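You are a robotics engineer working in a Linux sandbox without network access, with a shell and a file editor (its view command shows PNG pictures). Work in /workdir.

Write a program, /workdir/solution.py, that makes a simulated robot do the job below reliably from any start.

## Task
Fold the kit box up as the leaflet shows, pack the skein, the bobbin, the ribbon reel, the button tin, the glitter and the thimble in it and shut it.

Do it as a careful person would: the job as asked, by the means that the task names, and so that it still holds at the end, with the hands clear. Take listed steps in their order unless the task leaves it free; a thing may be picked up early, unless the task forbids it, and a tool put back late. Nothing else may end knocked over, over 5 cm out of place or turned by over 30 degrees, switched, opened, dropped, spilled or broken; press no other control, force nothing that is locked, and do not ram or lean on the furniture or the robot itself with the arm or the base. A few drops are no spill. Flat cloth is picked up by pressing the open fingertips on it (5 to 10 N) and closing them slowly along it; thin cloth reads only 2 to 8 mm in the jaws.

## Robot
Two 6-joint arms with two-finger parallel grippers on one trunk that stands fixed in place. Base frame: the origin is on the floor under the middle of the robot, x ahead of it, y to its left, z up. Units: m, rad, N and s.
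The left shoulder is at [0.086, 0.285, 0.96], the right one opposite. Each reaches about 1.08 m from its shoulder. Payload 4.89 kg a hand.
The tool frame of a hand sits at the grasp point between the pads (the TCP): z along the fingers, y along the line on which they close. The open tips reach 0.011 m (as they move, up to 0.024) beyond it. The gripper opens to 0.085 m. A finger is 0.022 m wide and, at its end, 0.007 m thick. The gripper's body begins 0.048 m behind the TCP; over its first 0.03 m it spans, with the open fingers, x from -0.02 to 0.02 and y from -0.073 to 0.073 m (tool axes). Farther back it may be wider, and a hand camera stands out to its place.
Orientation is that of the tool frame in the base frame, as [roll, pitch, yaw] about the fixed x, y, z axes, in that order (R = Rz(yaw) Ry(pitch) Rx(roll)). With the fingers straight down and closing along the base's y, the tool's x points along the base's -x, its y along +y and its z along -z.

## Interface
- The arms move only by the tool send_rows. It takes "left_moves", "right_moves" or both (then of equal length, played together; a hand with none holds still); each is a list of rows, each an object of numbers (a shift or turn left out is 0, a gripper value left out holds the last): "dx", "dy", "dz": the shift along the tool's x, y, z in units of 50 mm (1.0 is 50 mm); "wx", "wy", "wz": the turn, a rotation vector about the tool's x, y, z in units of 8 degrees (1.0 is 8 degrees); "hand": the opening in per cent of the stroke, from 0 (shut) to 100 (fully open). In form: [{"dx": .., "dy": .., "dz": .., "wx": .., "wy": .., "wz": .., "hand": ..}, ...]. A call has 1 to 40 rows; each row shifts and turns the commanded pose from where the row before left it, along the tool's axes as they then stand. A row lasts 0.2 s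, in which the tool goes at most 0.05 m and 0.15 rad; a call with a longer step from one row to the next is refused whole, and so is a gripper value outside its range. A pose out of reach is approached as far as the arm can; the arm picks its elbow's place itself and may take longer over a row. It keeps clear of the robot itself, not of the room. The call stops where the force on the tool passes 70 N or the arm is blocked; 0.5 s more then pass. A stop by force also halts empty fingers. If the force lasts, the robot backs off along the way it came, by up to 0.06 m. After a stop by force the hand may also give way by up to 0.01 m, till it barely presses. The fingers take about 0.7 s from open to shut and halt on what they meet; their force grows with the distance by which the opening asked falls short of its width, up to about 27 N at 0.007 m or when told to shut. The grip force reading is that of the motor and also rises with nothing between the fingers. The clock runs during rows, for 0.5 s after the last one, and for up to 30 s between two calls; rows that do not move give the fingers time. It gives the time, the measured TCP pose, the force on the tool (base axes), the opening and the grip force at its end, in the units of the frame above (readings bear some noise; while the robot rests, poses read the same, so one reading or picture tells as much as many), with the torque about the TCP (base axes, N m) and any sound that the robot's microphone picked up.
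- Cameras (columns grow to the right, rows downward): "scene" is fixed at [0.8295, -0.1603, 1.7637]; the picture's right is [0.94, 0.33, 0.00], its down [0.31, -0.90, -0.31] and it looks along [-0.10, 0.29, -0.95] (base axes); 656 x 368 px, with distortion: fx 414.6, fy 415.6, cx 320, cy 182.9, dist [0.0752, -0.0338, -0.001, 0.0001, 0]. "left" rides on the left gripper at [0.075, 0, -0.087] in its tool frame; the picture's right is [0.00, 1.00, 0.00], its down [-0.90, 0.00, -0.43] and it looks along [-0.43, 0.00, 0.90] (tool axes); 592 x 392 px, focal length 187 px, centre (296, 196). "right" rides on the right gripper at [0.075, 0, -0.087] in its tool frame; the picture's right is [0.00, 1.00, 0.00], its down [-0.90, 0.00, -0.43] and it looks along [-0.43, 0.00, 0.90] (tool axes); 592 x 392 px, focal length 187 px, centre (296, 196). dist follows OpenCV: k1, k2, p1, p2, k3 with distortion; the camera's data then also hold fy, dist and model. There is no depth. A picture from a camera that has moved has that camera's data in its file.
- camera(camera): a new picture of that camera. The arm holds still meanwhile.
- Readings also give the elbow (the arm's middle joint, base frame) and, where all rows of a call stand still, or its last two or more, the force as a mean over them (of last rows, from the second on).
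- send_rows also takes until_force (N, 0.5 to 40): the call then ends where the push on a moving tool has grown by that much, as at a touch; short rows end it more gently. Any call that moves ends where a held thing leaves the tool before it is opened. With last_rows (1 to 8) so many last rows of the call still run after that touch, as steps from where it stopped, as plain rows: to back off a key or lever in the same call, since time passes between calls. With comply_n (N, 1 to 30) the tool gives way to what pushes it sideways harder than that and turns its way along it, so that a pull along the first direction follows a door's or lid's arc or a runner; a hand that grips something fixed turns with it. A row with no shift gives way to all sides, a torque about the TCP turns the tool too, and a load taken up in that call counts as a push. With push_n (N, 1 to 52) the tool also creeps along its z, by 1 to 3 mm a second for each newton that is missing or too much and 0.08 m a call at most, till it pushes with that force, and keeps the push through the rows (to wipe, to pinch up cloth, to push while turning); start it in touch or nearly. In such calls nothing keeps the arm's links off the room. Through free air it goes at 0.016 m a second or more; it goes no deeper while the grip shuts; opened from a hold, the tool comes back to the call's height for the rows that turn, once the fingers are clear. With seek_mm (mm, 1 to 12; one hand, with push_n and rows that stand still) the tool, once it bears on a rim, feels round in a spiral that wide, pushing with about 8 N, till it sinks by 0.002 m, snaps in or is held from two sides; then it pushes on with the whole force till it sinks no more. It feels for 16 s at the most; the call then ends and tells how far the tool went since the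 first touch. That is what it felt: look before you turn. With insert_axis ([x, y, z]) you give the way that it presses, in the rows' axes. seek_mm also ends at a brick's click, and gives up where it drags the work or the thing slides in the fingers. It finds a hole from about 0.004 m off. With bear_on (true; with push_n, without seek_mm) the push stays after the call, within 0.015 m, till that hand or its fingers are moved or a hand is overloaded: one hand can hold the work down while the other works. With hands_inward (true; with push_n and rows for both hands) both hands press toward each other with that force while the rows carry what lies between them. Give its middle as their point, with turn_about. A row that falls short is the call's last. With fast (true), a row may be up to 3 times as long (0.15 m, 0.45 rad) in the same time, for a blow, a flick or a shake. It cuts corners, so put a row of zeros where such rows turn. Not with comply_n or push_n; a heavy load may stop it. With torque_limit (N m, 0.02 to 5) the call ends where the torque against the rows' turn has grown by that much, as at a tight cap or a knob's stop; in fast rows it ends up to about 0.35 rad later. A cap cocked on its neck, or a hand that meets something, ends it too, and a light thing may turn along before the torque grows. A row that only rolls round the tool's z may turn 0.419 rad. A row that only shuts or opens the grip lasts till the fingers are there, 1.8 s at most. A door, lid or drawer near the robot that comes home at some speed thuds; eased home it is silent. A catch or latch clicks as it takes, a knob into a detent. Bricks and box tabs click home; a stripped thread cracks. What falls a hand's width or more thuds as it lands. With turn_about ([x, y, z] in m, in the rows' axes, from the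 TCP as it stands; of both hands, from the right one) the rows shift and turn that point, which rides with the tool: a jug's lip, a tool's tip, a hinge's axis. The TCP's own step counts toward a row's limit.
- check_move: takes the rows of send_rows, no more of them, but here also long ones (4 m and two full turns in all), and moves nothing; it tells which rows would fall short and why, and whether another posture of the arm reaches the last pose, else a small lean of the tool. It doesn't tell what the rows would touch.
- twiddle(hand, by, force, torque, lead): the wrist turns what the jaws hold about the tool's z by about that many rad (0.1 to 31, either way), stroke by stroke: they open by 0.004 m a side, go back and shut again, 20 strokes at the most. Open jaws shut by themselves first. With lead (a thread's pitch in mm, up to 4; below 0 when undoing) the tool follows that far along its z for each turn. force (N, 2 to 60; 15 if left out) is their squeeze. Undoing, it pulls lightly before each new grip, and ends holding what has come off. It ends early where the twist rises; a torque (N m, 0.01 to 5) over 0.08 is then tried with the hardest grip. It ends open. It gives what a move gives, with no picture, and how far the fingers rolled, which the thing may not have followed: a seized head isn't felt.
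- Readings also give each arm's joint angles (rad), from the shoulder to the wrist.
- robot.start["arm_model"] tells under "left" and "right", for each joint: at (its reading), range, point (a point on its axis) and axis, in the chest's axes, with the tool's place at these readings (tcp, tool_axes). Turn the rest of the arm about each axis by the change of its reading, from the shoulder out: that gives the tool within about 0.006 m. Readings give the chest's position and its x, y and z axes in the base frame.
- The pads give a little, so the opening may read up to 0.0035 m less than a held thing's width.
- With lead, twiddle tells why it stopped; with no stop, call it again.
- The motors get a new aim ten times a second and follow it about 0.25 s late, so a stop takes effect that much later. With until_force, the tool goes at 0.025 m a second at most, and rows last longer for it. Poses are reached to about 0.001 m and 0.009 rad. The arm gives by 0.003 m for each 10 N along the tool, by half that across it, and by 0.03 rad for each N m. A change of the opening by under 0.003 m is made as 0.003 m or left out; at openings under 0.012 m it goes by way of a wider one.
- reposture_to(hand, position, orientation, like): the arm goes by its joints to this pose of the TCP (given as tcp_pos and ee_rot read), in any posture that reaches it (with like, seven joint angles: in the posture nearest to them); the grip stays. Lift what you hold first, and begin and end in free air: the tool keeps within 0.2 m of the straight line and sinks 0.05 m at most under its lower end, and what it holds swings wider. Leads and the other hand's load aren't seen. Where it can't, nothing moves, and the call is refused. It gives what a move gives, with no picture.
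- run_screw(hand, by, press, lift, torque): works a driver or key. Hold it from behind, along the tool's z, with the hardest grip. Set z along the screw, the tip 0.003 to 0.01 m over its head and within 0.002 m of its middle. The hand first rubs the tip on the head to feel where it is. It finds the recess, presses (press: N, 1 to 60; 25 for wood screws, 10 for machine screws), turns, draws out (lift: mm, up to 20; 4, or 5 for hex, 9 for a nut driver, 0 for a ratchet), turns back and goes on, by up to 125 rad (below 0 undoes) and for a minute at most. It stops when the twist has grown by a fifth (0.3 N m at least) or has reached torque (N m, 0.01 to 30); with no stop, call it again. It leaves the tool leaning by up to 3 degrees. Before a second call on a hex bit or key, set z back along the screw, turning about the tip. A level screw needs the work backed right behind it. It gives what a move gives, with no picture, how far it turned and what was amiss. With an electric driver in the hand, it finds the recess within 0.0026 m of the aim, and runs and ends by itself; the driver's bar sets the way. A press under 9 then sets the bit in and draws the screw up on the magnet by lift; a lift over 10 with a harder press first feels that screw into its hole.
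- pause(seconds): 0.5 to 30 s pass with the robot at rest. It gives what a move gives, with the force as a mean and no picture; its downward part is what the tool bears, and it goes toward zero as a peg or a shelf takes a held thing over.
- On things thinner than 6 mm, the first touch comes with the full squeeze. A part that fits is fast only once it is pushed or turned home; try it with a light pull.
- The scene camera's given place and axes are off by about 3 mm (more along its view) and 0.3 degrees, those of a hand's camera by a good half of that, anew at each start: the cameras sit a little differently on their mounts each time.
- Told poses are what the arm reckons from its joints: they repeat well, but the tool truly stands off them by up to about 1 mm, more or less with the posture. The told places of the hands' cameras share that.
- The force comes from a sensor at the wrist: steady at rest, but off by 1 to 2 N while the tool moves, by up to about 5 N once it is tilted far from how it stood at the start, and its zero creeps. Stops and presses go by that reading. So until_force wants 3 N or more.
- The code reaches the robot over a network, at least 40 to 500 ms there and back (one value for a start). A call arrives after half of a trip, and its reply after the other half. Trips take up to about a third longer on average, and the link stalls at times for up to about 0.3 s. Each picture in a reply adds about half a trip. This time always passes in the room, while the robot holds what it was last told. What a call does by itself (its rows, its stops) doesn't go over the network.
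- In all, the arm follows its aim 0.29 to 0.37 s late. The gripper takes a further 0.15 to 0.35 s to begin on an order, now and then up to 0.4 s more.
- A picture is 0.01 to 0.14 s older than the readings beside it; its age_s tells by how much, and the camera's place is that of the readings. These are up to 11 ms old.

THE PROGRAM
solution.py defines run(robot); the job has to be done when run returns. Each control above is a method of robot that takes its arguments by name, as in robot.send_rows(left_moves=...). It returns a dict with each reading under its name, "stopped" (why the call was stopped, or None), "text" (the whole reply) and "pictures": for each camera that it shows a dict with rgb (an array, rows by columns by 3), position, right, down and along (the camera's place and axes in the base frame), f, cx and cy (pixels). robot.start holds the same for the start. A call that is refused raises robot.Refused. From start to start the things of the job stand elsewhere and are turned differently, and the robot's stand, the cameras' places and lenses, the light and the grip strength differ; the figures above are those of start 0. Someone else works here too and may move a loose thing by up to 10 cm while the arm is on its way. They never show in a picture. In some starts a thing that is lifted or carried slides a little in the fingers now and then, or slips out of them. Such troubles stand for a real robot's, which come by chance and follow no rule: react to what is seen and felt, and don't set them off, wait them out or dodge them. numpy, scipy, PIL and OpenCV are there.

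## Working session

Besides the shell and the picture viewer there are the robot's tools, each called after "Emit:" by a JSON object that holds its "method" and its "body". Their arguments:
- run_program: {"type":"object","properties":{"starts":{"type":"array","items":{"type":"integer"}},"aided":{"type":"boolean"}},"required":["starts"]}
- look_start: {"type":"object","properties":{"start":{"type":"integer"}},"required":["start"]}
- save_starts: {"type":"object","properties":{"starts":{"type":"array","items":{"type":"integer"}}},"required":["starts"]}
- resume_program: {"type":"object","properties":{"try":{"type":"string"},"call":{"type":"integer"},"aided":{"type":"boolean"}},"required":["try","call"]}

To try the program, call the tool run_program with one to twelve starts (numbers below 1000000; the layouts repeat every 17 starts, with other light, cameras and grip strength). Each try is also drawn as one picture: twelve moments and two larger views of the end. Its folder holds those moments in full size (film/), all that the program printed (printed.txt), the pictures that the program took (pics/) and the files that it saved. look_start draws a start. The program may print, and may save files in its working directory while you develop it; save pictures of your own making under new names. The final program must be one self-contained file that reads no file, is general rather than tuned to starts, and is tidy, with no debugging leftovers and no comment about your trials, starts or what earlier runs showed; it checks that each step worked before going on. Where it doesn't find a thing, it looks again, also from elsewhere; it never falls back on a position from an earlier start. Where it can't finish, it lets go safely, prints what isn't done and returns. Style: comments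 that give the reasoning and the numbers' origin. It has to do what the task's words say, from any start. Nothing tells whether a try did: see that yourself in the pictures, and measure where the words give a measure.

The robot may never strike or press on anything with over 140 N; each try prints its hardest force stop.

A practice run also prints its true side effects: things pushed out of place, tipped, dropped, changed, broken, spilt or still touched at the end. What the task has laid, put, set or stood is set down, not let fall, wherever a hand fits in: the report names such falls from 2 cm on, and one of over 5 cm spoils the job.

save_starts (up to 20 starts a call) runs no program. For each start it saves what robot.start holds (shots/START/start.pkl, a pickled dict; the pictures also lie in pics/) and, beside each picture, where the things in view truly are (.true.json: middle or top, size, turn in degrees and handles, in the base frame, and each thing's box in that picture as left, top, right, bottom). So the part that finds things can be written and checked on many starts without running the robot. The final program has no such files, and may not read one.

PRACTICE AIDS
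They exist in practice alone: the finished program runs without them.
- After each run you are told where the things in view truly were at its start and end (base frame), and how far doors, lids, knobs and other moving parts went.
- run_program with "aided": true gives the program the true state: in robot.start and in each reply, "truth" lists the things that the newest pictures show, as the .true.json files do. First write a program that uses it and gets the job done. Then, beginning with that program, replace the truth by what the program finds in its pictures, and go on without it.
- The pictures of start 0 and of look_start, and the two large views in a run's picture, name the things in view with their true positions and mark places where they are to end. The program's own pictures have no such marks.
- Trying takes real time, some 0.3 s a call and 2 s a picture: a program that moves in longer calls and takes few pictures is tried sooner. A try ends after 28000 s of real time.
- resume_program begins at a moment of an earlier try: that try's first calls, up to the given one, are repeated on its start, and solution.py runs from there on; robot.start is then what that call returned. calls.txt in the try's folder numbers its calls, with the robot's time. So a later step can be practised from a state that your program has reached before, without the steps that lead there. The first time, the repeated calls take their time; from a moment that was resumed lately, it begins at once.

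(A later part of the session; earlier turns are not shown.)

```bash
cd /workdir && f(){ cut -c1-230 | grep -v '^    off'; }; sed -n '/===== left side/,$p' runs/045_start8/log.txt | f | grep -v '^  File\|^    [a-z~^]*(\|~~' | tail -32; echo; sed -n '/===== left back ear/,$p' runs/045_start16/log.txt | f | cut -c1-200 | head -75
```

```text
80   pic right true@[-0.2  0.9] 0.1 tilt0 rs=88 rfe=93 ls=93 lbe=-42
    locate 2 False ['273/419', '8/14'] est@[619.6 268.  739.7] 1.3 rs=90 rfe=68 rbe=-39 ls=90 lfe=-40 lbe=-44 | true@[-0.5  2. ] -0.3 tilt0 rs=88 rfe=93 ls=93 lbe=-42
    begin 0.1 look_from ['left', ''] least 85 
81 t155 L[ 42.  -79.  162.8] F[ 0.  0. -1.] w85  
82   pic left true@[-0.2  0.9] 0.1 tilt0 rs=88 rfe=93 rbe=-40 ls=93 lbe=-42
    locate 3 False ['407/613', '8/27'] est@[619.4 268.5 739.7] 1.3 rs=90 rfe=72 rbe=-40 ls=91 lfe=-40 lbe=-44 | true@[-0.4  1.5] -0.3 tilt0 rs=88 rfe=93 rbe=-40 ls=93 lbe=-42
83   pic scene true@[-0.2  0.9] 0.1 tilt0 rs=88 rfe=93 rbe=-40 ls=93 lbe=-42
    begin 0.0 look_from ['left', ''] least 85 
84 t157 L[ 42.1 -75.6 192.8] F[ 0. -0.  1.] w85  
85   pic left true@[-0.2  0.9] 0.1 tilt0 rs=88 rfe=93 rbe=-40 ls=93 lbe=-42
    locate 5 False ['832/1116', '24/58'] est@[619.  268.5 739.7] 1.2 rs=88 rfe=95 rbe=-39 ls=93 lfe=-40 lbe=-45 | true@[0.1 1.5] -0.2 tilt0 rs=88 rfe=93 rbe=-40 ls=93 lbe=-42
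    locate 5 False ['832/1116', '24/58'] est@[619.  268.5 739.7] 1.2 rs=88 rfe=95 rbe=-39 ls=93 lfe=-40 lbe=-45 | true@[0.1 1.5] -0.2 tilt0 rs=88 rfe=93 rbe=-40 ls=93 lbe=-42
    begin 0.4 look_from ['left', ''] least 85 
86 t164 L[ 72.4  -0.2 223.2] F[-0. -0. -1.] w85  
87   pic left true@[-0.2  0.9] 0.1 tilt0 rs=88 rfe=93 rbe=-40 ls=93 lbe=-42
    locate 6 False ['1000/1357', '24/70'] est@[618.9 268.6 739.7] 1.2 rs=88 rfe=95 rbe=-39 ls=93 lfe=-41 lbe=-45 | true@[0.1 1.4] -0.2 tilt0 rs=88 rfe=93 rbe=-40 ls=93 lbe=-42
    locate 6 False ['1000/1357', '24/70'] est@[618.9 268.6 739.7] 1.2 rs=88 rfe=95 rbe=-39 ls=93 lfe=-41 lbe=-45 | true@[0.1 1.4] -0.2 tilt0 rs=88 rfe=93 rbe=-40 ls=93 lbe=-42
    begin 0.4 look_from ['left', ''] least 85 
88 t171 L[ 42.1 -70.3 253.9] F[0. 1. 0.] w85  
89   pic left true@[-0.2  0.9] 0.1 tilt0 rs=88 rfe=93 rbe=-40 ls=93 lbe=-42
    locate 7 False ['1241/1667', '25/69'] est@[618.7 268.5 739.7] 1.2 rs=88 rfe=95 rbe=-39 ls=93 lfe=-41 lbe=-45 | true@[0.3 1.5] -0.2 tilt0 rs=88 rfe=93 rbe=-40 ls=93 lbe=-42
    locate 7 False ['1241/1667', '25/69'] est@[618.7 268.5 739.7] 1.2 rs=88 rfe=95 rbe=-39 ls=93 lfe=-41 lbe=-45 | true@[0.3 1.5] -0.2 tilt0 rs=88 rfe=93 rbe=-40 ls=93 lbe=-42
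    begin 0.1 look_from ['left', ''] least 85 
90 t175 L[ 68.6 -56.1 283.4] F[ 0. -1. -0.] w85  
91   pic left true@[-0.2  0.9] 0.1 tilt0 rs=88 rfe=93 rbe=-40 ls=93 lbe=-42
Traceback (most recent call last):
<run_path>.Trouble: the box was not seen well enough


===== left back ear call 120
    begin 5.4 raise_front ['left', -1] least 41 (array([-120.,  -35.,    7.]), [0.19, 0.32, -0.93])
121 t218 L[209.7   8.8  80.4] F[-1.  0.  1.] w0  
122 t220 R[-120.   -35.    76.3] F[-0. -1. -0.] w0  
123   pic left true@[-1.3 -1. ] 0.4 tilt0 rs=89 rbe=92 lbe=94
124   pic right true@[-1.3 -1. ] 0.4 tilt0 rs=89 rbe=92 lbe=94
    locate 2 True ['287/384'] est@[621.  222.5 739.7] 27.6 rs=89 rfe=92 rbe=91 ls=90 lfe=93 lbe=93 | true@[-0.7 -1.4] 0.4 tilt0 rs=89 rbe=92 lbe=94
    begin 5.4 raise_front ['left', -1] least 41 (array([-119.,  -35.,    7.]), [0.19, 0.32, -0.93])
125 t222 R[-119.4  -34.9   12.7] F[ 1. -0.  0.] w0  
126 t223 R[-119.6  -35.2    6.5] F[-8.  0. 30.] w0  
127 t225 L[210.4   8.5  80.4] F[ 0. -1. -1.] w0 r[-119.6  -35.2    6.5] F[-8.  1. 30.] w0  
128 t227 L[209.9   8.8   5.6] F[-0.  1.  1.] w0 r[-119.5  -35.3    6.5] F[-8.  1. 30.] w0  
129 t228 L[210.    9.    0.3] F[0. 0. 3.] w0 r[-119.5  -35.3    6.5] F[-8.  1. 29.] w0  
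130 t230 L[203.2  10.    2.5] F[19.  2.  1.] w0 r[-119.7  -35.1    6.5] F[-9.  1. 30.] w0  
131 t233 L[178.2   9.4  43.8] F[9. 2. 7.] w0 r[-119.7  -35.2    6.5] F[-8.  0. 29.] w0  
132 t234 L[206.8   8.   28.2] F[-0.  0.  0.] w0 r[-119.7  -35.2    6.5] F[-9.  0. 30.] w0  
133 t240 L[57.4  8.3 63.2] F[2. 0. 5.] w0 r[-119.6  -35.2    6.5] F[-8.  1. 29.] w0  
134 t241 L[37.2  8.9 54.8] F[-0.  1.  4.] w0 r[-119.4  -35.1    6.5] F[-7.  1. 29.] w0  
135 t242 l[37.9  8.4 54.3] F[-1.  2.  2.] w0 R[-119.6  -35.2   76.3] F[ 1.  0. -0.] w0  
136 t247 R[ 96.9 -85.8  96.7] F[0. 1. 0.] w0  
137 t248 R[99.2 -8.  71.3] F[-1. -1. -1.] w0  
138 t251 l[36.5  8.6 53. ] F[-7.  4. -1.] w0 R[92.5 -8.7 58.1] F[ 7. -3. 37.] w0  
139 t253 L[47.6  0.5  8.6] F[-15.   8.   7.] w0 r[95.1 -8.6 57.2] F[ 7. -2. 34.] w0  
140 t256 L[56.  -3.   7.6] F[-54.   5. -10.] w0 R[ 98.8 -13.   58.9] F[46. -5. 31.] w0  
141 t258 L[56.6 -3.   7.5] F[-58.   8.  12.] w0 R[ 99.2 -13.2  58.8] F[44. -6. 30.] w0  
142 t260 l[77.1 -3.5  8.6] F[-3.  1.  5.] w0 R[81.6 -5.7 41.6] F[-0. -5. 12.] w0  
143 t262 L[79.6 -0.9 14.5] F[-2. 18. -4.] w0 R[ 81.7 -12.7  39.9] F[  3. -17.   6.] w0  
144 t263 L[80.3 -1.4 15. ] F[-9. 17. -4.] w0 R[ 81.7 -13.2  40.2] F[  9. -16.   5.] w0  
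145 t264 L[80.6 -1.6 15.6] F[-16.  17.  -5.] w0 R[ 81.5 -13.2  40.7] F[ 16. -16.   5.] w0  
146 t265 L[81.2 -1.9 16.5] F[-25.  16.  -4.] w0 R[ 81.7 -13.4  41.5] F[ 25. -14.   5.] w0  
147 t266 L[82.2 -2.4 17.4] F[-32.  16.  -5.] w0 R[ 81.9 -14.3  42.2] F[ 32. -15.   6.] w0  
148 t268 L[79.2 -2.4  8.9] F[-7. 16.  9.] w0 R[ 83.9 -11.   37.2] F[  5. -13.   2.] w0  
149 t271 l[77.6 -4.7  8.7] F[-3.  1.  6.] w0 R[82.6 -5.6 40. ] F[ 4. -1.  6.] w0  
150 t273 L[15.8 -3.9 78.4] F[0. 1. 0.] w0 R[85.7 -5.1 36.2] F[-1. -0. -1.] w0  
151 t275 R[ 91.6 -84.  112.5] F[ 0.  1. -0.] w0  
152   pic left true@[34.6 -5.1] -2.6 tilt0 rs=90 rfe=89 rbe=92 ls=90 lbe=94 wt=7 iw=74
153   pic right true@[34.6 -5.1] -2.6 tilt0 rs=90 rfe=89 rbe=92 ls=90 lfe=89 lbe=94 fw=51 wt=7 iw=74
    locate 2 False ['143/286', '0/0'] est@[625.2 223.5 739.7] 25.3 rs=89 rfe=90 rbe=91 ls=93 lfe=90 lbe=93 fw=92 wt=90 iw=90 | true@[30.5 -2.8] -0.3 tilt0 rs=90 rfe=89 rbe=92 ls=90 lfe=89 lbe=94 fw=51
    begin 0.2 look_from ['left', ''] least 85 
154 t278 L[ 66.4  43.5 162.1] F[0. 0. 0.] w85  
155   pic left true@[34.6 -5.1] -2.6 tilt0 rs=90 rfe=89 rbe=92 ls=90 lfe=89 lbe=94 fw=51 wt=7 iw=74
    locate 3 False ['252/557', '0/10'] est@[624.1 222.9 739.7] 25.3 rs=88 rfe=90 rbe=91 ls=93 lfe=90 lbe=93 fw=55 wt=59 iw=59 | true@[31.8 -2.8] -0.3 tilt0 rs=90 rfe=89 rbe=92 ls=90 lfe=89 lbe=94 fw=5
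156   pic scene true@[34.6 -5.1] -2.6 tilt0 rs=90 rfe=89 rbe=92 ls=90 lfe=89 fw=51 wt=7 iw=74
    begin 0.6 look_from ['left', ''] least 85 
157 t284 L[ 76.7 -32.4 193.1] F[-0. -0.  1.] w85  
158   pic left true@[34.6 -5.1] -2.6 tilt0 rs=90 rfe=89 rbe=92 ls=90 lfe=89 fw=51 wt=7 iw=74
    locate 5 False ['475/1106', '8/60'] est@[631.  223.7 739.7] 25.3 rs=91 rfe=90 rbe=91 ls=91 lfe=90 lbe=93 fw=38 wt=36 iw=36 | true@[25.2 -0.5] -0.3 tilt0 rs=90 rfe=89 rbe=92 ls=90 lfe=89 fw=51 wt=7
    locate 5 True ['1071/1270', '24/40'] est@[654.5 234.6 739.7] 25.2 rs=91 rfe=89 rbe=91 ls=90 lfe=89 lbe=94 fw=47 wt=42 iw=43 | true@[-0.7 -0.3] -0.2 tilt0 rs=90 rfe=89 rbe=92 ls=90 lfe=89 fw=51 wt=
PRINT The front wall is 33 degrees short
    begin 0.2 drag ['left', '', 1, 0, 180, 0] least 51 
159 t290 L[  0.2  91.7 100.1] F[ 1. -0. -0.] w34  
160   pic left true@[-0.7 -0.3] -0.2 tilt0 rs=90 rfe=89 ls=90 lfe=89 lbe=94 fw=51 wt=7 iw=74
161   pic right true@[-0.7 -0.3] -0.2 tilt0 rs=90 rfe=89 ls=90 lfe=89 lbe=94 fw=51 wt=7 iw=74
    locate 2 True ['252/359'] est@[654.1 236.3 739.7] 25.8 rs=90 rfe=91 rbe=91 ls=90 lfe=88 lbe=94 fw=48 wt=42 iw=42 | true@[-1.1 -2. ] -0.8 tilt0 rs=90 rfe=89 ls=90 lfe=89 lbe=94 fw=51 wt=7 iw=74
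    begin 0.2 drag ['left', '', 1, 0, 180, 0] least 51 
162 t291 L[  0.5  92.  100. ] F[-0. -1. -0.] w34  
163 t293 L[-0.  91.7 25.4] F[-1.  1.  2.] w34  
164 t294 L[-0.  91.6 25.3] F[-0.  2.  1.] w3  
165 t298 L[10.2 50.5 25.5] F[1. 2. 1.] w3  
166 t300 L[ 0.2 91.8 25.7] F[-0.  1.  1.] w34  
167 t301 L[  0.1  92.1 100. ] F[-2. -0. -0.] w34  
168   pic left true@[0.9 0.3] 0.0 tilt0 rfe=89 ls=90 lfe=89 lbe=94 fw=51 wt=7 iw=74
169   pic right true@[0.9 0.3] 0.0 tilt0 rfe=89 ls=90 lfe=89 lbe=94 fw=51 wt=7 iw=74
    locate 2 True ['264/314'] est@[612.3 200.7 739.7] -19.6 rs=90 rfe=91 rbe=91 ls=88 lfe=88 lbe=93 fw=50 wt=40 iw=42 | true@[-1.  -1.1] -0.4 tilt0 rfe=89 ls=90 lfe=89 lbe=94 fw=51 wt=7 iw=74
    begin 6.1 catch_front ['right', -1] least 58 (array([-35., -35.,   7.]), [0.37, -0.0, -0.93])
170 t305 R[147.9  -7.5 112.6] F[ 1.  1. -1.] w0  
171 t306 L[-35.1 -34.   77.4] F[-0.  2. -0.] w0  
172   pic left true@[-1.  -1.1] -0.4 tilt0 rs=90 rfe=89 rbe=92 lbe=94 fw=51 wt=7 iw=74
173   pic right true@[-1.  -1.1] -0.4 tilt0 rs=90 rfe=89 rbe=92 lbe=94 fw=51 wt=7 iw=74
    locate 2 True ['276/325'] est@[611.4 200.3 739.7] -19.7 rs=91 rfe=91 rbe=91 ls=89 lfe=88 lbe=92 fw=48 wt=42 iw=44 | true@[-0.3 -0.4] -0.3 tilt0 rs=90 rfe=89 rbe=92 lbe=94 fw=51 wt=7 iw=74
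    begin 6.1 catch_front ['right', -1] least 58 (array([-34., -34.,   7.]), [0.37, 0.0, -0.93])
174 t308 L[-34.2 -33.5  13.1] F[-1. -1.  1.] w0  
175 t309 L[-34.2 -33.5   6.6] F[-7. -1. 34.] w0  
176 t310 l[-34.1 -33.6   6.6] F[-6. -1. 33.] w0 R[149.3  -7.8 112.3] F[ 0. -2.  1.] w0  
177 t314 l[-34.  -33.5   6.6] F[-6. -1. 34.] w0 R[100.5  -8.1  40.3] F[ 9.  1. -2.] w0  
```

```bash
cd /workdir && f(){ cut -c1-150 | grep -v '^    off\|pic\|locate\|begin'; }; for r in 045_start1 045_start7 044_start0 044_start4 044_start9 044_start13; do echo "## $r"; sed -n '/===== left back ear/,/===== front wall/p' runs/$r/log.txt | f | sed -n '9,30p' | sed 's/ w0//g; s/^[0-9]* t[0-9]* //' | sed -n '1,2p;4,5p;8,22p'; done
```

```text
## 045_start1
L[202.    8.9   1.8] F[19.  3. -0.] r[-122.3  -35.5    8.8] F[-8. -5. 28.]  
L[177.7   8.1  43.3] F[8. 2. 7.] r[-122.5  -35.5    8.8] F[-8. -5. 28.]  
L[57.4  7.7 63.5] F[3. 0. 3.] r[-122.2  -35.4    8.8] F[-7. -4. 27.]  
L[37.7  7.9 55.1] F[1. 1. 3.] r[-122.2  -35.4    8.8] F[-7. -5. 28.]  
R[98.6 -6.7 70.8] F[-0. -2. -0.]  
l[37.1  7.6 54.1] F[-5.  2.  0.] R[94.3 -7.5 58.1] F[ 5. -6. 35.]  
L[49.5 -1.3  8.5] F[-10.   4.   5.] r[94.1 -7.3 57.9] F[ 5. -5. 35.]  
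L[60.1 -4.5  7.5] F[-44.   4. -10.] R[100.4 -11.   57.9] F[36. -4. 31.]  
L[72.3 -4.7 11.4] F[-22.   2.  14.] R[92.3 -8.9 55.6] F[17. -3. 30.]  
l[74.2 -5.1  8.4] F[-14.  -0.   7.] R[87.3 -5.5 55.8] F[10. -4. 28.]  ['heard: click, click']
L[15.4 -4.2 79.8] F[0. 0. 1.] R[87.5 -5.1 55.7] F[-1. -7. 31.]  
R[ 91.5 -83.8 111.8] F[ 0. -0. -1.]  
===== front wall call 146
## 045_start7
l[-120.5   34.7    5.9] F[-9. -1. 30.] R[203.5  -9.1   2.1] F[19. -2. -0.]  
l[-120.5   34.8    5.9] F[-8. -1. 29.] R[179.7  -9.   44.6] F[10. -3.  9.]  
l[-120.4   34.8    5.9] F[-8. -1. 29.] R[56.7 -7.6 62.9] F[3. 0. 4.]  
l[-120.4   34.8    5.9] F[-7. -1. 29.] R[38.2 -7.4 54.5] F[1. 1. 2.]  
L[98.5  7.1 71.9] F[1. 1. 2.]  
L[92.7  8.4 57.7] F[ 6.  2. 38.] r[36.8 -8.2 53.1] F[-5. -3. -4.]  
l[92.6  8.1 52.6] F[ 1.  2. 30.] R[51.6  2.3  8.7] F[-3. -1.  3.]  
L[91.5  8.4 52.7] F[25. -1. 26.] R[69.1  3.9 12.1] F[-20.   1.  -7.]  
L[91.4  8.5 52.8] F[32. -1. 26.] R[69.1  4.  12.2] F[-29.  -3.  -8.]  
L[91.5  8.8 52.8] F[36. -0. 26.] R[69.1  4.6 12. ] F[-36.  -2.  -8.]  
L[91.5  9.1 52.8] F[17.  3. 28.] R[69.5  4.9 10.8] F[-26.  -3.  12.]  
L[84.9  8.3 54.3] F[ 4.  8. 29.] r[76.4  4.7  8.7] F[-6. -0.  3.]  ['heard: click, click']
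L[88.4  7.6 53.7] F[-3.  7. 30.] R[16.3  4.5 79.3] F[ 1.  0. -2.]  
L[ 92.   83.7 112.6] F[-0. -0.  0.]  
===== front wall call 163
## 044_start0
L[203.2   9.4   0.6] F[19.  3.  1.] r[-121.   -34.8    6.2] F[-7. -3. 31.]  
L[175.6   8.1  39.8] F[5. 1. 2.] r[-121.4  -34.8    6.2] F[-7. -3. 31.]  
L[56.8  7.8 62.7] F[1. 1. 5.] r[-121.3  -34.8    6.2] F[-7. -3. 31.]  
L[37.6  8.  54. ] F[-0.  0.  3.] r[-121.3  -34.8    6.2] F[-6. -3. 31.]  
R[99.7 -7.1 72.5] F[ 0. -0. -0.]  
l[36.4  8.6 51.9] F[-5.  4. -1.] R[94.2 -7.8 56.2] F[ 4. -5. 35.]  
L[51.1 -1.8  8.8] F[-7.  3.  7.] r[93.6 -7.1 52. ] F[ 3. -2. 28.]  
L[67.6 -4.2 12.6] F[-27.   2.  -2.] R[92.5 -7.4 51.9] F[20.  1. 25.]  
L[67.9 -4.4 12.7] F[-34.   3.  -2.] R[92.7 -7.7 52. ] F[27.  1. 23.]  
L[68.8 -4.9 12.5] F[-41.   1.  -2.] R[93.4 -7.9 52.1] F[33.  1. 24.]  
L[69.1 -4.7 10.8] F[-30.   1.  16.] R[93.3 -7.9 52. ] F[19. -2. 24.]  
l[71.8 -5.4  8.5] F[-20.  -0.  10.] R[88.2 -4.4 55. ] F[12.  1. 29.]  ['heard: click, click']
L[16.1 -4.2 78.7] F[-1.  1. -0.] R[88.1 -4.3 54.5] F[ 1. -1. 32.]  
R[ 92.8 -84.  113.5] F[ 1.  1. -0.]  
===== front wall call 158
## 044_start4
L[202.2  10.9   0.5] F[17.  3.  2.] r[-121.9  -35.3    7.4] F[-8. -6. 31.]  
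L[176.6   9.2  40.1] F[6. 1. 2.] r[-121.9  -35.3    7.4] F[-8. -5. 31.]  
L[56.   9.1 63. ] F[ 3. -1.  4.] r[-121.7  -35.2    7.4] F[-7. -5. 31.]  
L[37.1  8.9 54.4] F[-0.  1.  2.] r[-121.7  -35.1    7.4] F[-6. -5. 30.]  
R[99.4 -7.3 71.9] F[ 0. -1.  1.]  
l[36.6  9.3 52.2] F[-5.  4. -2.] R[94.6 -7.6 55.8] F[ 4. -4. 33.]  
L[50.6 -0.3  9.2] F[-7.  3.  6.] r[93.7 -7.4 52.9] F[ 2. -4. 29.]  
L[67.9 -3.9 13.7] F[-24.   1.  -1.] R[93.1 -7.7 53.2] F[23.  2. 26.]  
L[68.  -3.9 13.6] F[-32.   2.   0.] R[93.  -7.8 53.2] F[30.  4. 26.]  
L[68.3 -4.3 13.7] F[-41.   1.   0.] R[93.3 -8.2 53.2] F[35.  4. 24.]  
L[68.5 -4.4 10.5] F[-31.   2.  14.] R[93.4 -8.3 53.2] F[20.  1. 27.]  ['heard: click, click']
l[70.1 -4.8  8.6] F[-23.  -1.  11.] R[87.8 -4.3 56.1] F[13.  1. 29.]  
L[15.4 -2.7 79. ] F[-0.  1. -0.] R[88.1 -4.4 55.5] F[-0. -4. 31.]  
R[ 91.8 -83.5 112.6] F[ 0.  0. -1.]  
===== front wall call 155
## 044_start9
L[178.2   8.9  42.4] F[8. 3. 6.] r[-122.8  -35.     6.5] F[-6. -4. 28.]  
L[207.8   7.4  27.6] F[0. 0. 0.] r[-122.8  -35.     6.5] F[-6. -4. 28.]  
L[37.8  8.  53.2] F[ 1. -1.  2.] r[-122.7  -34.9    6.5] F[-5. -5. 28.]  
R[-123.3  -35.4   76.2] F[-0. -0.  0.]  
l[38.   8.4 51. ] F[-4.  3. -4.] R[92.9 -7.6 54.6] F[ 5. -3. 31.]  
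L[52.4 -2.   7.7] F[-3.  2.  3.] r[92.6 -7.6 52.7] F[ 2. -3. 29.]  
L[68.8 -4.9 13. ] F[-22.   1.  -1.] R[92.  -8.2 53. ] F[23. -0. 26.]  
L[69.  -4.8 13. ] F[-32.   1.   1.] R[92.  -8.3 53.1] F[31.  2. 24.]  ['heard: click, click']
L[69.4 -5.1  9.5] F[-28.   2.  13.] R[92.1 -8.3 53. ] F[18. -0. 26.]  
l[73.  -5.4  7.5] F[-16.  -1.   8.] R[86.4 -5.5 54.8] F[10. -2. 27.]  
L[16.  -3.9 78.7] F[ 1.  1. -1.] R[87.2 -5.3 54.6] F[ 0. -4. 30.]  
R[ 90.8 -83.7 112.4] F[ 0.  1. -1.]  
===== front wall call 153
## 044_start13
l[-119.7   36.9    6.1] F[-11.  -1.  32.] R[203.5  -8.6   0.5] F[17. -4.  2.]  
l[-119.7   36.9    6.2] F[-11.  -1.  32.] R[179.4  -7.8  43.3] F[ 8. -3.  6.]  
l[-119.5   37.     6.2] F[-10.  -2.  32.] R[56.8 -7.6 63.8] F[ 3. -1.  4.]  
l[-119.4   37.     6.2] F[-9. -2. 32.] R[37.4 -7.8 54.5] F[-1. -0.  3.]  
L[100.6   8.2  71. ] F[ 0.  0. -1.] r[37.7 -7.7 53.7] F[-1.  1.  3.]  
L[94.9  9.  52.4] F[ 6.  2. 30.] r[36.9 -8.5 52.4] F[-5. -3. -2.]  
l[94.9  8.6 51.8] F[ 3.  1. 30.] R[50.7  1.9  8.8] F[-6. -1.  6.]  
L[94.3 10.  52.7] F[29.  0. 26.] R[70.   3.9 15.6] F[-21.  -1.   1.]  
L[93.6 10.  52.7] F[29.  2. 26.] R[70.5  4.  15.2] F[-26.  -1.  -0.]  ['heard: click, click']
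L[93.5  9.9 52.6] F[19.  1. 27.] R[70.8  4.8 10.4] F[-21.  -0.  12.]  
L[88.1  5.9 54.5] F[11. -2. 31.] r[71.   4.6  8.5] F[-20.   0.   7.]  
L[89.4  5.9 54.1] F[-1. -1. 34.] R[15.2  3.4 79.6] F[-1.  0.  1.]  
L[ 92.8  85.2 112.2] F[-0. -0. -1.]  
===== front wall call 153
```

```bash
cd /workdir && f(){ cut -c1-200 | grep -v '^    off'; }; sed -n '/^177 /,$p' runs/045_start16/log.txt | f | grep -v '^  File\|^    [a-z~^]*(\|~~\|pic ' | head -42; grep -h "kit box wall top\|kit box inner wall" runs/045_start16/*.txt | head -3 | cut -c1-300; ls runs/045_start16
```

```text
177 t314 l[-34.  -33.5   6.6] F[-6. -1. 34.] w0 R[100.5  -8.1  40.3] F[ 9.  1. -2.] w0  
178 t316 l[-34.6 -33.6   6.6] F[-8. -0. 34.] w0 R[97.9 -7.7 48.9] F[18.  0. 20.] w0  
179 t318 L[-34.2 -34.   77.2] F[-0. -1. -0.] w0  
180 t319 L[  9.7  25.7 111.2] F[-1. -2.  0.] w0  
181 t320 L[34.7  8.7 67.4] F[-3.  2.  6.] w0 r[90.9 -8.5 32.6] F[ 3. -1. -5.] w0  
182 t323 L[52.3  1.8 37.2] F[-18.  12.  66.] w0 r[ 94.8 -14.7   5. ] F[ 15. -10. -59.] w0  
183 t324 L[53.6  0.7 36.8] F[0. 1. 2.] w0 R[ 96.7 -16.    5.2] F[ 0.  1. -3.] w0 STOP stopped in row 2 (left hand): the force on the tool passed its limit at 72  ['stopped in row 2 (left hand): the fo
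PRINT The front wall gave trouble: stopped in row 2 (left hand): the force on the tool passed its limit at 72 N (the readings are from after the stop) (hand on the other arm)
184 t326 L[ 49.2  -1.4 115.3] F[-14.  -0. -19.] w0 r[ 98.3 -14.7  17. ] F[12.  2. 19.] w0  
185 t328 l[ 50.3   0.3 157.4] F[-1.  2.  3.] w0 R[106.2 -24.3  57.9] F[ 3. -2. -4.] w0 STOP stopped in row 8 (right hand): the force on the tool passed its limit at 80 ['stopped in row 8 (right hand):
PRINT Could not lift the right hand: stopped in row 8 (right hand): the force on the tool passed its limit at 80 N (the readings are from after the stop) (hand on the other arm)
    locate 2 False ['6/116', '0/0'] est@[628.9 201.8 739.7] -22.3 rs=90 rfe=91 rbe=91 ls=89 lfe=88 lbe=92 fw=84 wt=84 iw=84 | true@[-76.3  17.6] -3.7 tilt0 rs=90 rfe=91 rbe=92 ls=89 lfe=92 fw=40 wt=6 
    begin 1.3 look_from ['right', ''] least 85 
188 t330 L[-28.5  40.1 315.9] F[1. 1. 0.] w0  
189 t332   
190 t333 L[-27.2  42.7 315.2] F[ 1. -0.  0.] w0  
191 t335 R[ 94.7 -18.8 162.8] F[-1.  0. -0.] w85  
192 t337   
193 t338 R[ 95.9 -21.  159.4] F[-1.  0. -0.] w85  
    locate 3 False ['16/232', '0/0'] est@[610.7 199.  739.7] -12.3 rs=91 rfe=91 rbe=91 ls=89 lfe=88 lbe=92 fw=65 wt=66 iw=66 | true@[-54.9  37.1] -13.7 tilt0 rs=90 rfe=91 rbe=92 ls=89 lfe=92 fw=40 wt=
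    begin 0.3 look_from ['right', ''] least 85 
196 t340 R[ 98.1  -0.4 189.8] F[-0. -0.  0.] w85  
    locate 5 False ['51/636', '0/0'] est@[603.1 208.8 739.7] -19.7 rs=91 rfe=91 rbe=91 ls=89 lfe=88 lbe=92 fw=92 wt=93 iw=93 | true@[-48.7  23.2] -6.3 tilt0 rs=90 rfe=91 rbe=92 ls=89 lfe=92 fw=40 wt=6
    locate 5 True ['826/946', '41/77'] est@[566.  247.5 739.7] -25.8 rs=90 rfe=92 rbe=91 ls=89 lfe=92 lbe=92 fw=39 wt=35 iw=36 | true@[-0.7 -0.9] -0.2 tilt0 rs=90 rfe=91 rbe=92 ls=89 lfe=92 fw=40 wt=6
PRINT The front wall is 41 degrees short
    begin 6.3 catch_front ['right', -1] least 37 (array([-35., -35.,   7.]), [0.37, -0.0, -0.93])
198 t345 R[154.7  -7.7 106.6] F[ 1.  1. -1.] w0  
199 t347 L[-33.9 -35.4  76.8] F[-1.  0.  0.] w0  
    locate 2 True ['310/363'] est@[565.3 247.5 739.7] -25.8 rs=90 rfe=91 rbe=91 ls=88 lfe=91 lbe=92 fw=38 wt=35 iw=37 | true@[-0.1 -0.6] -0.2 tilt0 rs=90 rfe=91 rbe=92 lbe=93 fw=40 wt=6 iw=64
    begin 6.3 catch_front ['right', -1] least 37 (array([-34., -35.,   7.]), [0.37, 0.0, -0.93])
202 t348 L[-33.8 -35.   12.6] F[0. 1. 0.] w0  
203 t350 L[-33.3 -35.    6.6] F[-4. -2. 35.] w0  
204 t351 L[-33.3 -35.    6.6] F[-4. -2. 32.] w0  
205 t352 l[-33.2 -34.9   6.6] F[-4. -2. 32.] w0 R[155.1  -8.4 106.6] F[ 0. -0. -0.] w0  
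206 t355 l[-33.2 -34.9   6.6] F[-5. -2. 32.] w0 R[100.9  -8.1  41.3] F[11.  1. -1.] w0  
207 t358 l[-34.  -34.7   6.6] F[-6.  0. 32.] w0 R[97.7 -7.7 49.9] F[19. -2. 22.] w0  
208 t359 L[-33.7 -35.1  76.3] F[ 1.  1. -0.] w0  
209 t361 L[ 10.1  25.4 110.2] F[-1. -0. -0.] w0  
210 t362 L[34.7  8.4 67.6] F[-1.  3.  6.] w0 r[90.5 -8.9 33. ] F[ 2. -1. -4.] w0  
211 t364 L[50.3  1.2 36.4] F[1. 1. 1.] w0 STOP stopped in row 9 (left hand): the force on the tool passed its limit at 74  ['stopped in row 9 (left hand): the force on the tool passed its limit at 74 
PRINT The front wall gave trouble: stopped in row 9 (left hand): the force on the tool passed its limit at 74 N (the readings are from after the stop) (hand on the other arm)
212 t366 L[ 46.5   0.1 116.6] F[-12.   2. -16.] w0 r[ 99.2 -15.   15.6] F[15. -2. 16.] w0  
calls.txt
film
film.png
log.txt
pics
printed.txt
rec.pkl
solution.py
states.pkl
```

```bash
cd /workdir; ls; wc -l src/*.py; cat build.py; cat src/a_head.py src/b_box.py
```

```text
build.py
core.py
d_full.py
d_log.py
d_state.py
d_survey.py
d_x.py
dev.py
e.py
ed.py
emb.py
fake.py
kin.py
lay.py
lib0.py
mk.py
mont.py
p.sh
pics
recs.py
rooms.pkl
runs
shots
solution.py
src
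start0
t_dbg.py
t_find.py
t_lay.py
t_leaf.py
t_lid.py
t_pack.py
t_pack2.py
t_place.py
t_plan.py
t_room.py
t_scan.py
t_sph.py
t_x.py
tmp
tools.py
   144 src/a_head.py
   105 src/b_box.py
   116 src/c_arm.py
   373 src/d_hands.py
   338 src/e_see.py
    78 src/f_room.py
    33 src/g_things.py
   168 src/h_plan.py
    94 src/i_look.py
   240 src/j_fold.py
   177 src/k_steps.py
   211 src/l_pack.py
    70 src/l_shut.py
   144 src/m_job.py
  2291 total
import glob,sys
src=''.join(open(f).read() for f in sorted(glob.glob('/workdir/src/*.py')))
open('/workdir/core.py','w').write(src.rstrip()+'\n')
if len(sys.argv)>1:
    extra=''.join(open(f).read() for f in sys.argv[1:] if f!='final')
    open('/workdir/solution.py','w').write(src.rstrip()+'\n'+extra)
"""Fold a flat card kit box, pack six craft things in it and shut it.

The job, in the leaflet's order: sides, ears, front wall rolled over into its slots, lid wings
and tuck flap, back wall, the six things, lid.  One hand pins the card while the other bends it.

Every step is written once, as a script of tool poses.  The script is first rehearsed on a model
of the arms and the room, for each way of sharing it between the hands; the best way is played,
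and a picture then tells whether the step took.

Lengths are in mm, angles in degrees and forces in N.  Poses are 4 x 4 matrices in the robot's
base frame.  The box has its own frame: the origin is on the table under the middle of its floor,
u runs to the front wall, v to the left of u and z up.
"""
import collections
import copy
import functools
import itertools
import math
import re

import cv2
import numpy as np
from scipy.spatial.transform import Rotation

LEFT, RIGHT = 'left', 'right'
OTHER = {LEFT: RIGHT, RIGHT: LEFT}


class Trouble(Exception):
    """A step did not go as it should; the text says how."""


class NoWay(Trouble):
    """The arms cannot make a move, or not without hitting something."""


# ---------------------------------------------------------------------------------------------
# Geometry
# ---------------------------------------------------------------------------------------------

def vec(*values):
    return np.array(values, float)


UP = vec(0, 0, 1)


def sin(degrees):
    return math.sin(math.radians(degrees))


def cos(degrees):
    return math.cos(math.radians(degrees))


def wrap(degrees):
    return (degrees + 180) % 360 - 180


def heading(degrees):
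    return vec(cos(degrees), sin(degrees), 0)


def azimuth(direction):
    return math.degrees(math.atan2(direction[1], direction[0]))


def norm(vectors):
    return np.linalg.norm(vectors, axis=-1)


def dot(a, b):
    return (a * b).sum(-1)


def turn(axis, degrees):
    """Rotation about a unit axis (Rodrigues' formula)."""
    x, y, z = axis
    k = np.array([[0, -z, y], [z, 0, -x], [-y, x, 0]])
    return np.eye(3) + sin(degrees) * k + (1 - cos(degrees)) * k @ k


def frame(origin, axes=np.eye(3)):
    pose = np.eye(4)
    pose[:3, :3], pose[:3, 3] = axes, origin
    return pose


def level(origin, yaw):
    return frame(origin, turn(UP, yaw))


def invert(pose):
    return frame(-pose[:3, 3] @ pose[:3, :3], pose[:3, :3].T)


def carry(pose, points):
    """Points given in a pose's own frame, as seen from outside it."""
    return np.asarray(points, float) @ pose[:3, :3].T + pose[:3, 3]


def shifted(pose, shift):
    return frame(pose[:3, 3] + shift, pose[:3, :3])


def apart(a, b):
    """Distance and angle between two poses."""
    cosine = (np.trace(a[:3, :3].T @ b[:3, :3]) - 1) / 2
    return norm(a[:3, 3] - b[:3, 3]), math.degrees(math.acos(np.clip(cosine, -1, 1)))


def between(a, b, count):
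    """`count` poses in even steps from a (left out) to b."""
    share = np.arange(1, count + 1)[:, None] / count
    twist = Rotation.from_matrix(a[:3, :3].T @ b[:3, :3]).as_rotvec()
    poses = np.tile(np.eye(4), (count, 1, 1))
    poses[:, :3, :3] = a[:3, :3] @ Rotation.from_rotvec(share * twist).as_matrix()
    poses[:, :3, 3] = a[:3, 3] + share * (b[:3, 3] - a[:3, 3])
    return poses


def span(first, last, step):
    """Even steps of at most `step` from first to last, both included."""
    return np.linspace(first, last, max(1, math.ceil(abs(last - first) / step)) + 1)


def tool(camera, lean_to=0, lean=0):
    """Tool axes: fingers down, the camera toward one azimuth, the wrist leaning toward another."""
    x = heading(camera)
    return turn(heading(lean_to + 90), lean) @ np.column_stack([x, np.cross(-UP, x), -UP])


class Solid:
    """A block with half sizes `half`, grown sideways by `radius` (so also a standing cylinder)."""

    def __init__(self, pose, half, radius=0):
        self.inverse, self.half, self.radius = invert(pose), vec(*half), radius

    def distance(self, points):
        out = np.maximum(np.abs(carry(self.inverse, points)) - self.half, 0)
        side = np.maximum(np.hypot(out[..., 0], out[..., 1]) - self.radius, 0)
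        return np.hypot(side, out[..., 2])


# ---------------------------------------------------------------------------------------------
# The box
# ---------------------------------------------------------------------------------------------

# The blank's sizes, measured on pictures of it lying flat.
CARD = 3.0                  # thickness; the creases hinge at half of it
HALF_U, HALF_V = 86.5, 91.5  # the floor, from its middle to the creases
WALL = 51.5                 # front and back wall, crease to crease
SIDE = 50.7                 # side wall, crease to free edge
INNER = 47.5                # inner front wall, crease to free edge
LID = 163.0                 # lid, crease to crease
FLAP = 42.5                 # tuck flap and lid wings, crease to free edge


def both_halves(half):
    return half + [(u, -v) for u, v in reversed(half)]


def blank_panels():
    """For each panel: its parent, a point of its crease, the way away from it, its outline."""
    panels = {'floor': (None, (0, 0), (0, 0), both_halves([(-86.5, 91.5), (86.5, 91.5)]))}
    for s, hand in ((-1, RIGHT), (1, LEFT)):
        side = [(-83, 91.5), (83, 91.5), (83, 142.2), (-83, 142.2)]
        panels[f'{hand} side'] = ('floor', (0, s * 91.5), (0, s), [(u, s * v) for u, v in side])
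        ear = [(83, 94), (142, 94), (142, 130), (123, 140), (83, 140)]
        for e, end in ((1, 'front'), (-1, 'back')):
            panels[f'{hand} {end} ear'] = (f'{hand} side', (e * 83, s * 117), (e, 0),
                                           [(e * u, s * v) for u, v in ear])
    inner = [(144.5, 88), (192, 85), (192, 66), (195, 66), (195, 34), (192, 34)]
    panels.update({
        'front wall': ('floor', (86.5, 0), (1, 0), both_halves([(86.5, 91), (138, 91)])),
        'wall top': ('front wall', (138, 0), (1, 0), both_halves([(138, 88), (144.5, 88)])),
        'inner wall': ('wall top', (144.5, 0), (1, 0), both_halves(inner)),
        'back wall': ('floor', (-86.5, 0), (-1, 0), both_halves([(-138, 91), (-86.5, 91)])),
        'lid': ('back wall', (-138, 0), (-1, 0), both_halves([(-301, 87), (-138, 87)])),
        'flap': ('lid', (-301, 0), (-1, 0), both_halves([(-343.5, 70), (-301, 82)])),
    })
    wing = [(-293, 87), (-145, 87), (-150, 101), (-160, 114), (-174, 124), (-190, 129.5),
            (-277, 129.5)]
    for s, hand in ((-1, RIGHT), (1, LEFT)):
        panels[f'{hand} wing'] = ('lid', (-235, s * 87), (0, s), [(u, s * v) for u, v in wing])
    return {name: (parent, vec(*crease, CARD / 2), vec(*out, 0), np.array(outline, float))
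            for name, (parent, crease, out, outline) in panels.items()}


PANELS = blank_panels()
# What stands square and fast once the inner wall's tabs are in their slots.
LOCKED = ('right side', 'left side', 'right front ear', 'left front ear', 'front wall', 'wall top',
          'inner wall')


class Box:
    """Where the box is and how far each crease is bent (0 flat, 90 square)."""

    def __init__(self, origin, yaw):
        self.origin, self.yaw = vec(*origin), yaw
        self.angle = dict.fromkeys(PANELS, 0.0)

    def bent(self, angles):
        box = Box(self.origin, self.yaw)
        box.angle = {**self.angle, **angles}
        return box

    def moved(self, pose):
        return Box(pose[:3, 3], azimuth(pose[:3, 0])).bent(self.angle)

    @property
    def frame(self):
        return level(self.origin, self.yaw)

    def panel_frames(self):
        """For each panel, the pose that takes its place in the flat blank to where it is now."""
        frames = {}
        for name, (parent, crease, out, _) in PANELS.items():
            axes = turn((out[1], -out[0], 0), self.angle[name])
            fold = frame(crease - axes @ crease, axes)
            frames[name] = frames[parent] @ fold if parent else self.frame
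        return frames

    def corners(self):
        return {name: carry(pose, np.insert(PANELS[name][3], 2, CARD / 2, axis=1))
                for name, pose in self.panel_frames().items()}

    def solids(self):
        """The panels that stand up from the table, as obstacles."""
        solids = []
        for name, pose in self.panel_frames().items():
            if pose[2, 2] < cos(4) or pose[2, 3] > self.origin[2] + CARD:
                low, high = PANELS[name][3].min(0), PANELS[name][3].max(0)
                middle = frame(vec(*(low + high) / 2, CARD / 2))
                solids.append(Solid(pose @ middle, (*(high - low) / 2, CARD / 2)))
        return solids

    def pose(self, point, axes, spot=None):
        """The tool pose that puts a spot of the hand (the shut tips) at a point of this frame."""
        return self.frame @ frame(point - axes @ (TIP if spot is None else spot), axes)


def swung(crease, out, radius, angle, above=0, up=UP):
    """The point of a panel bent by `angle` that lies `radius` from its crease and `above` its
    middle plane (positive on the inner face)."""
    along, normal = out * cos(angle) + up * sin(angle), up * cos(angle) - out * sin(angle)
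    return crease + radius * along + above * normal
```

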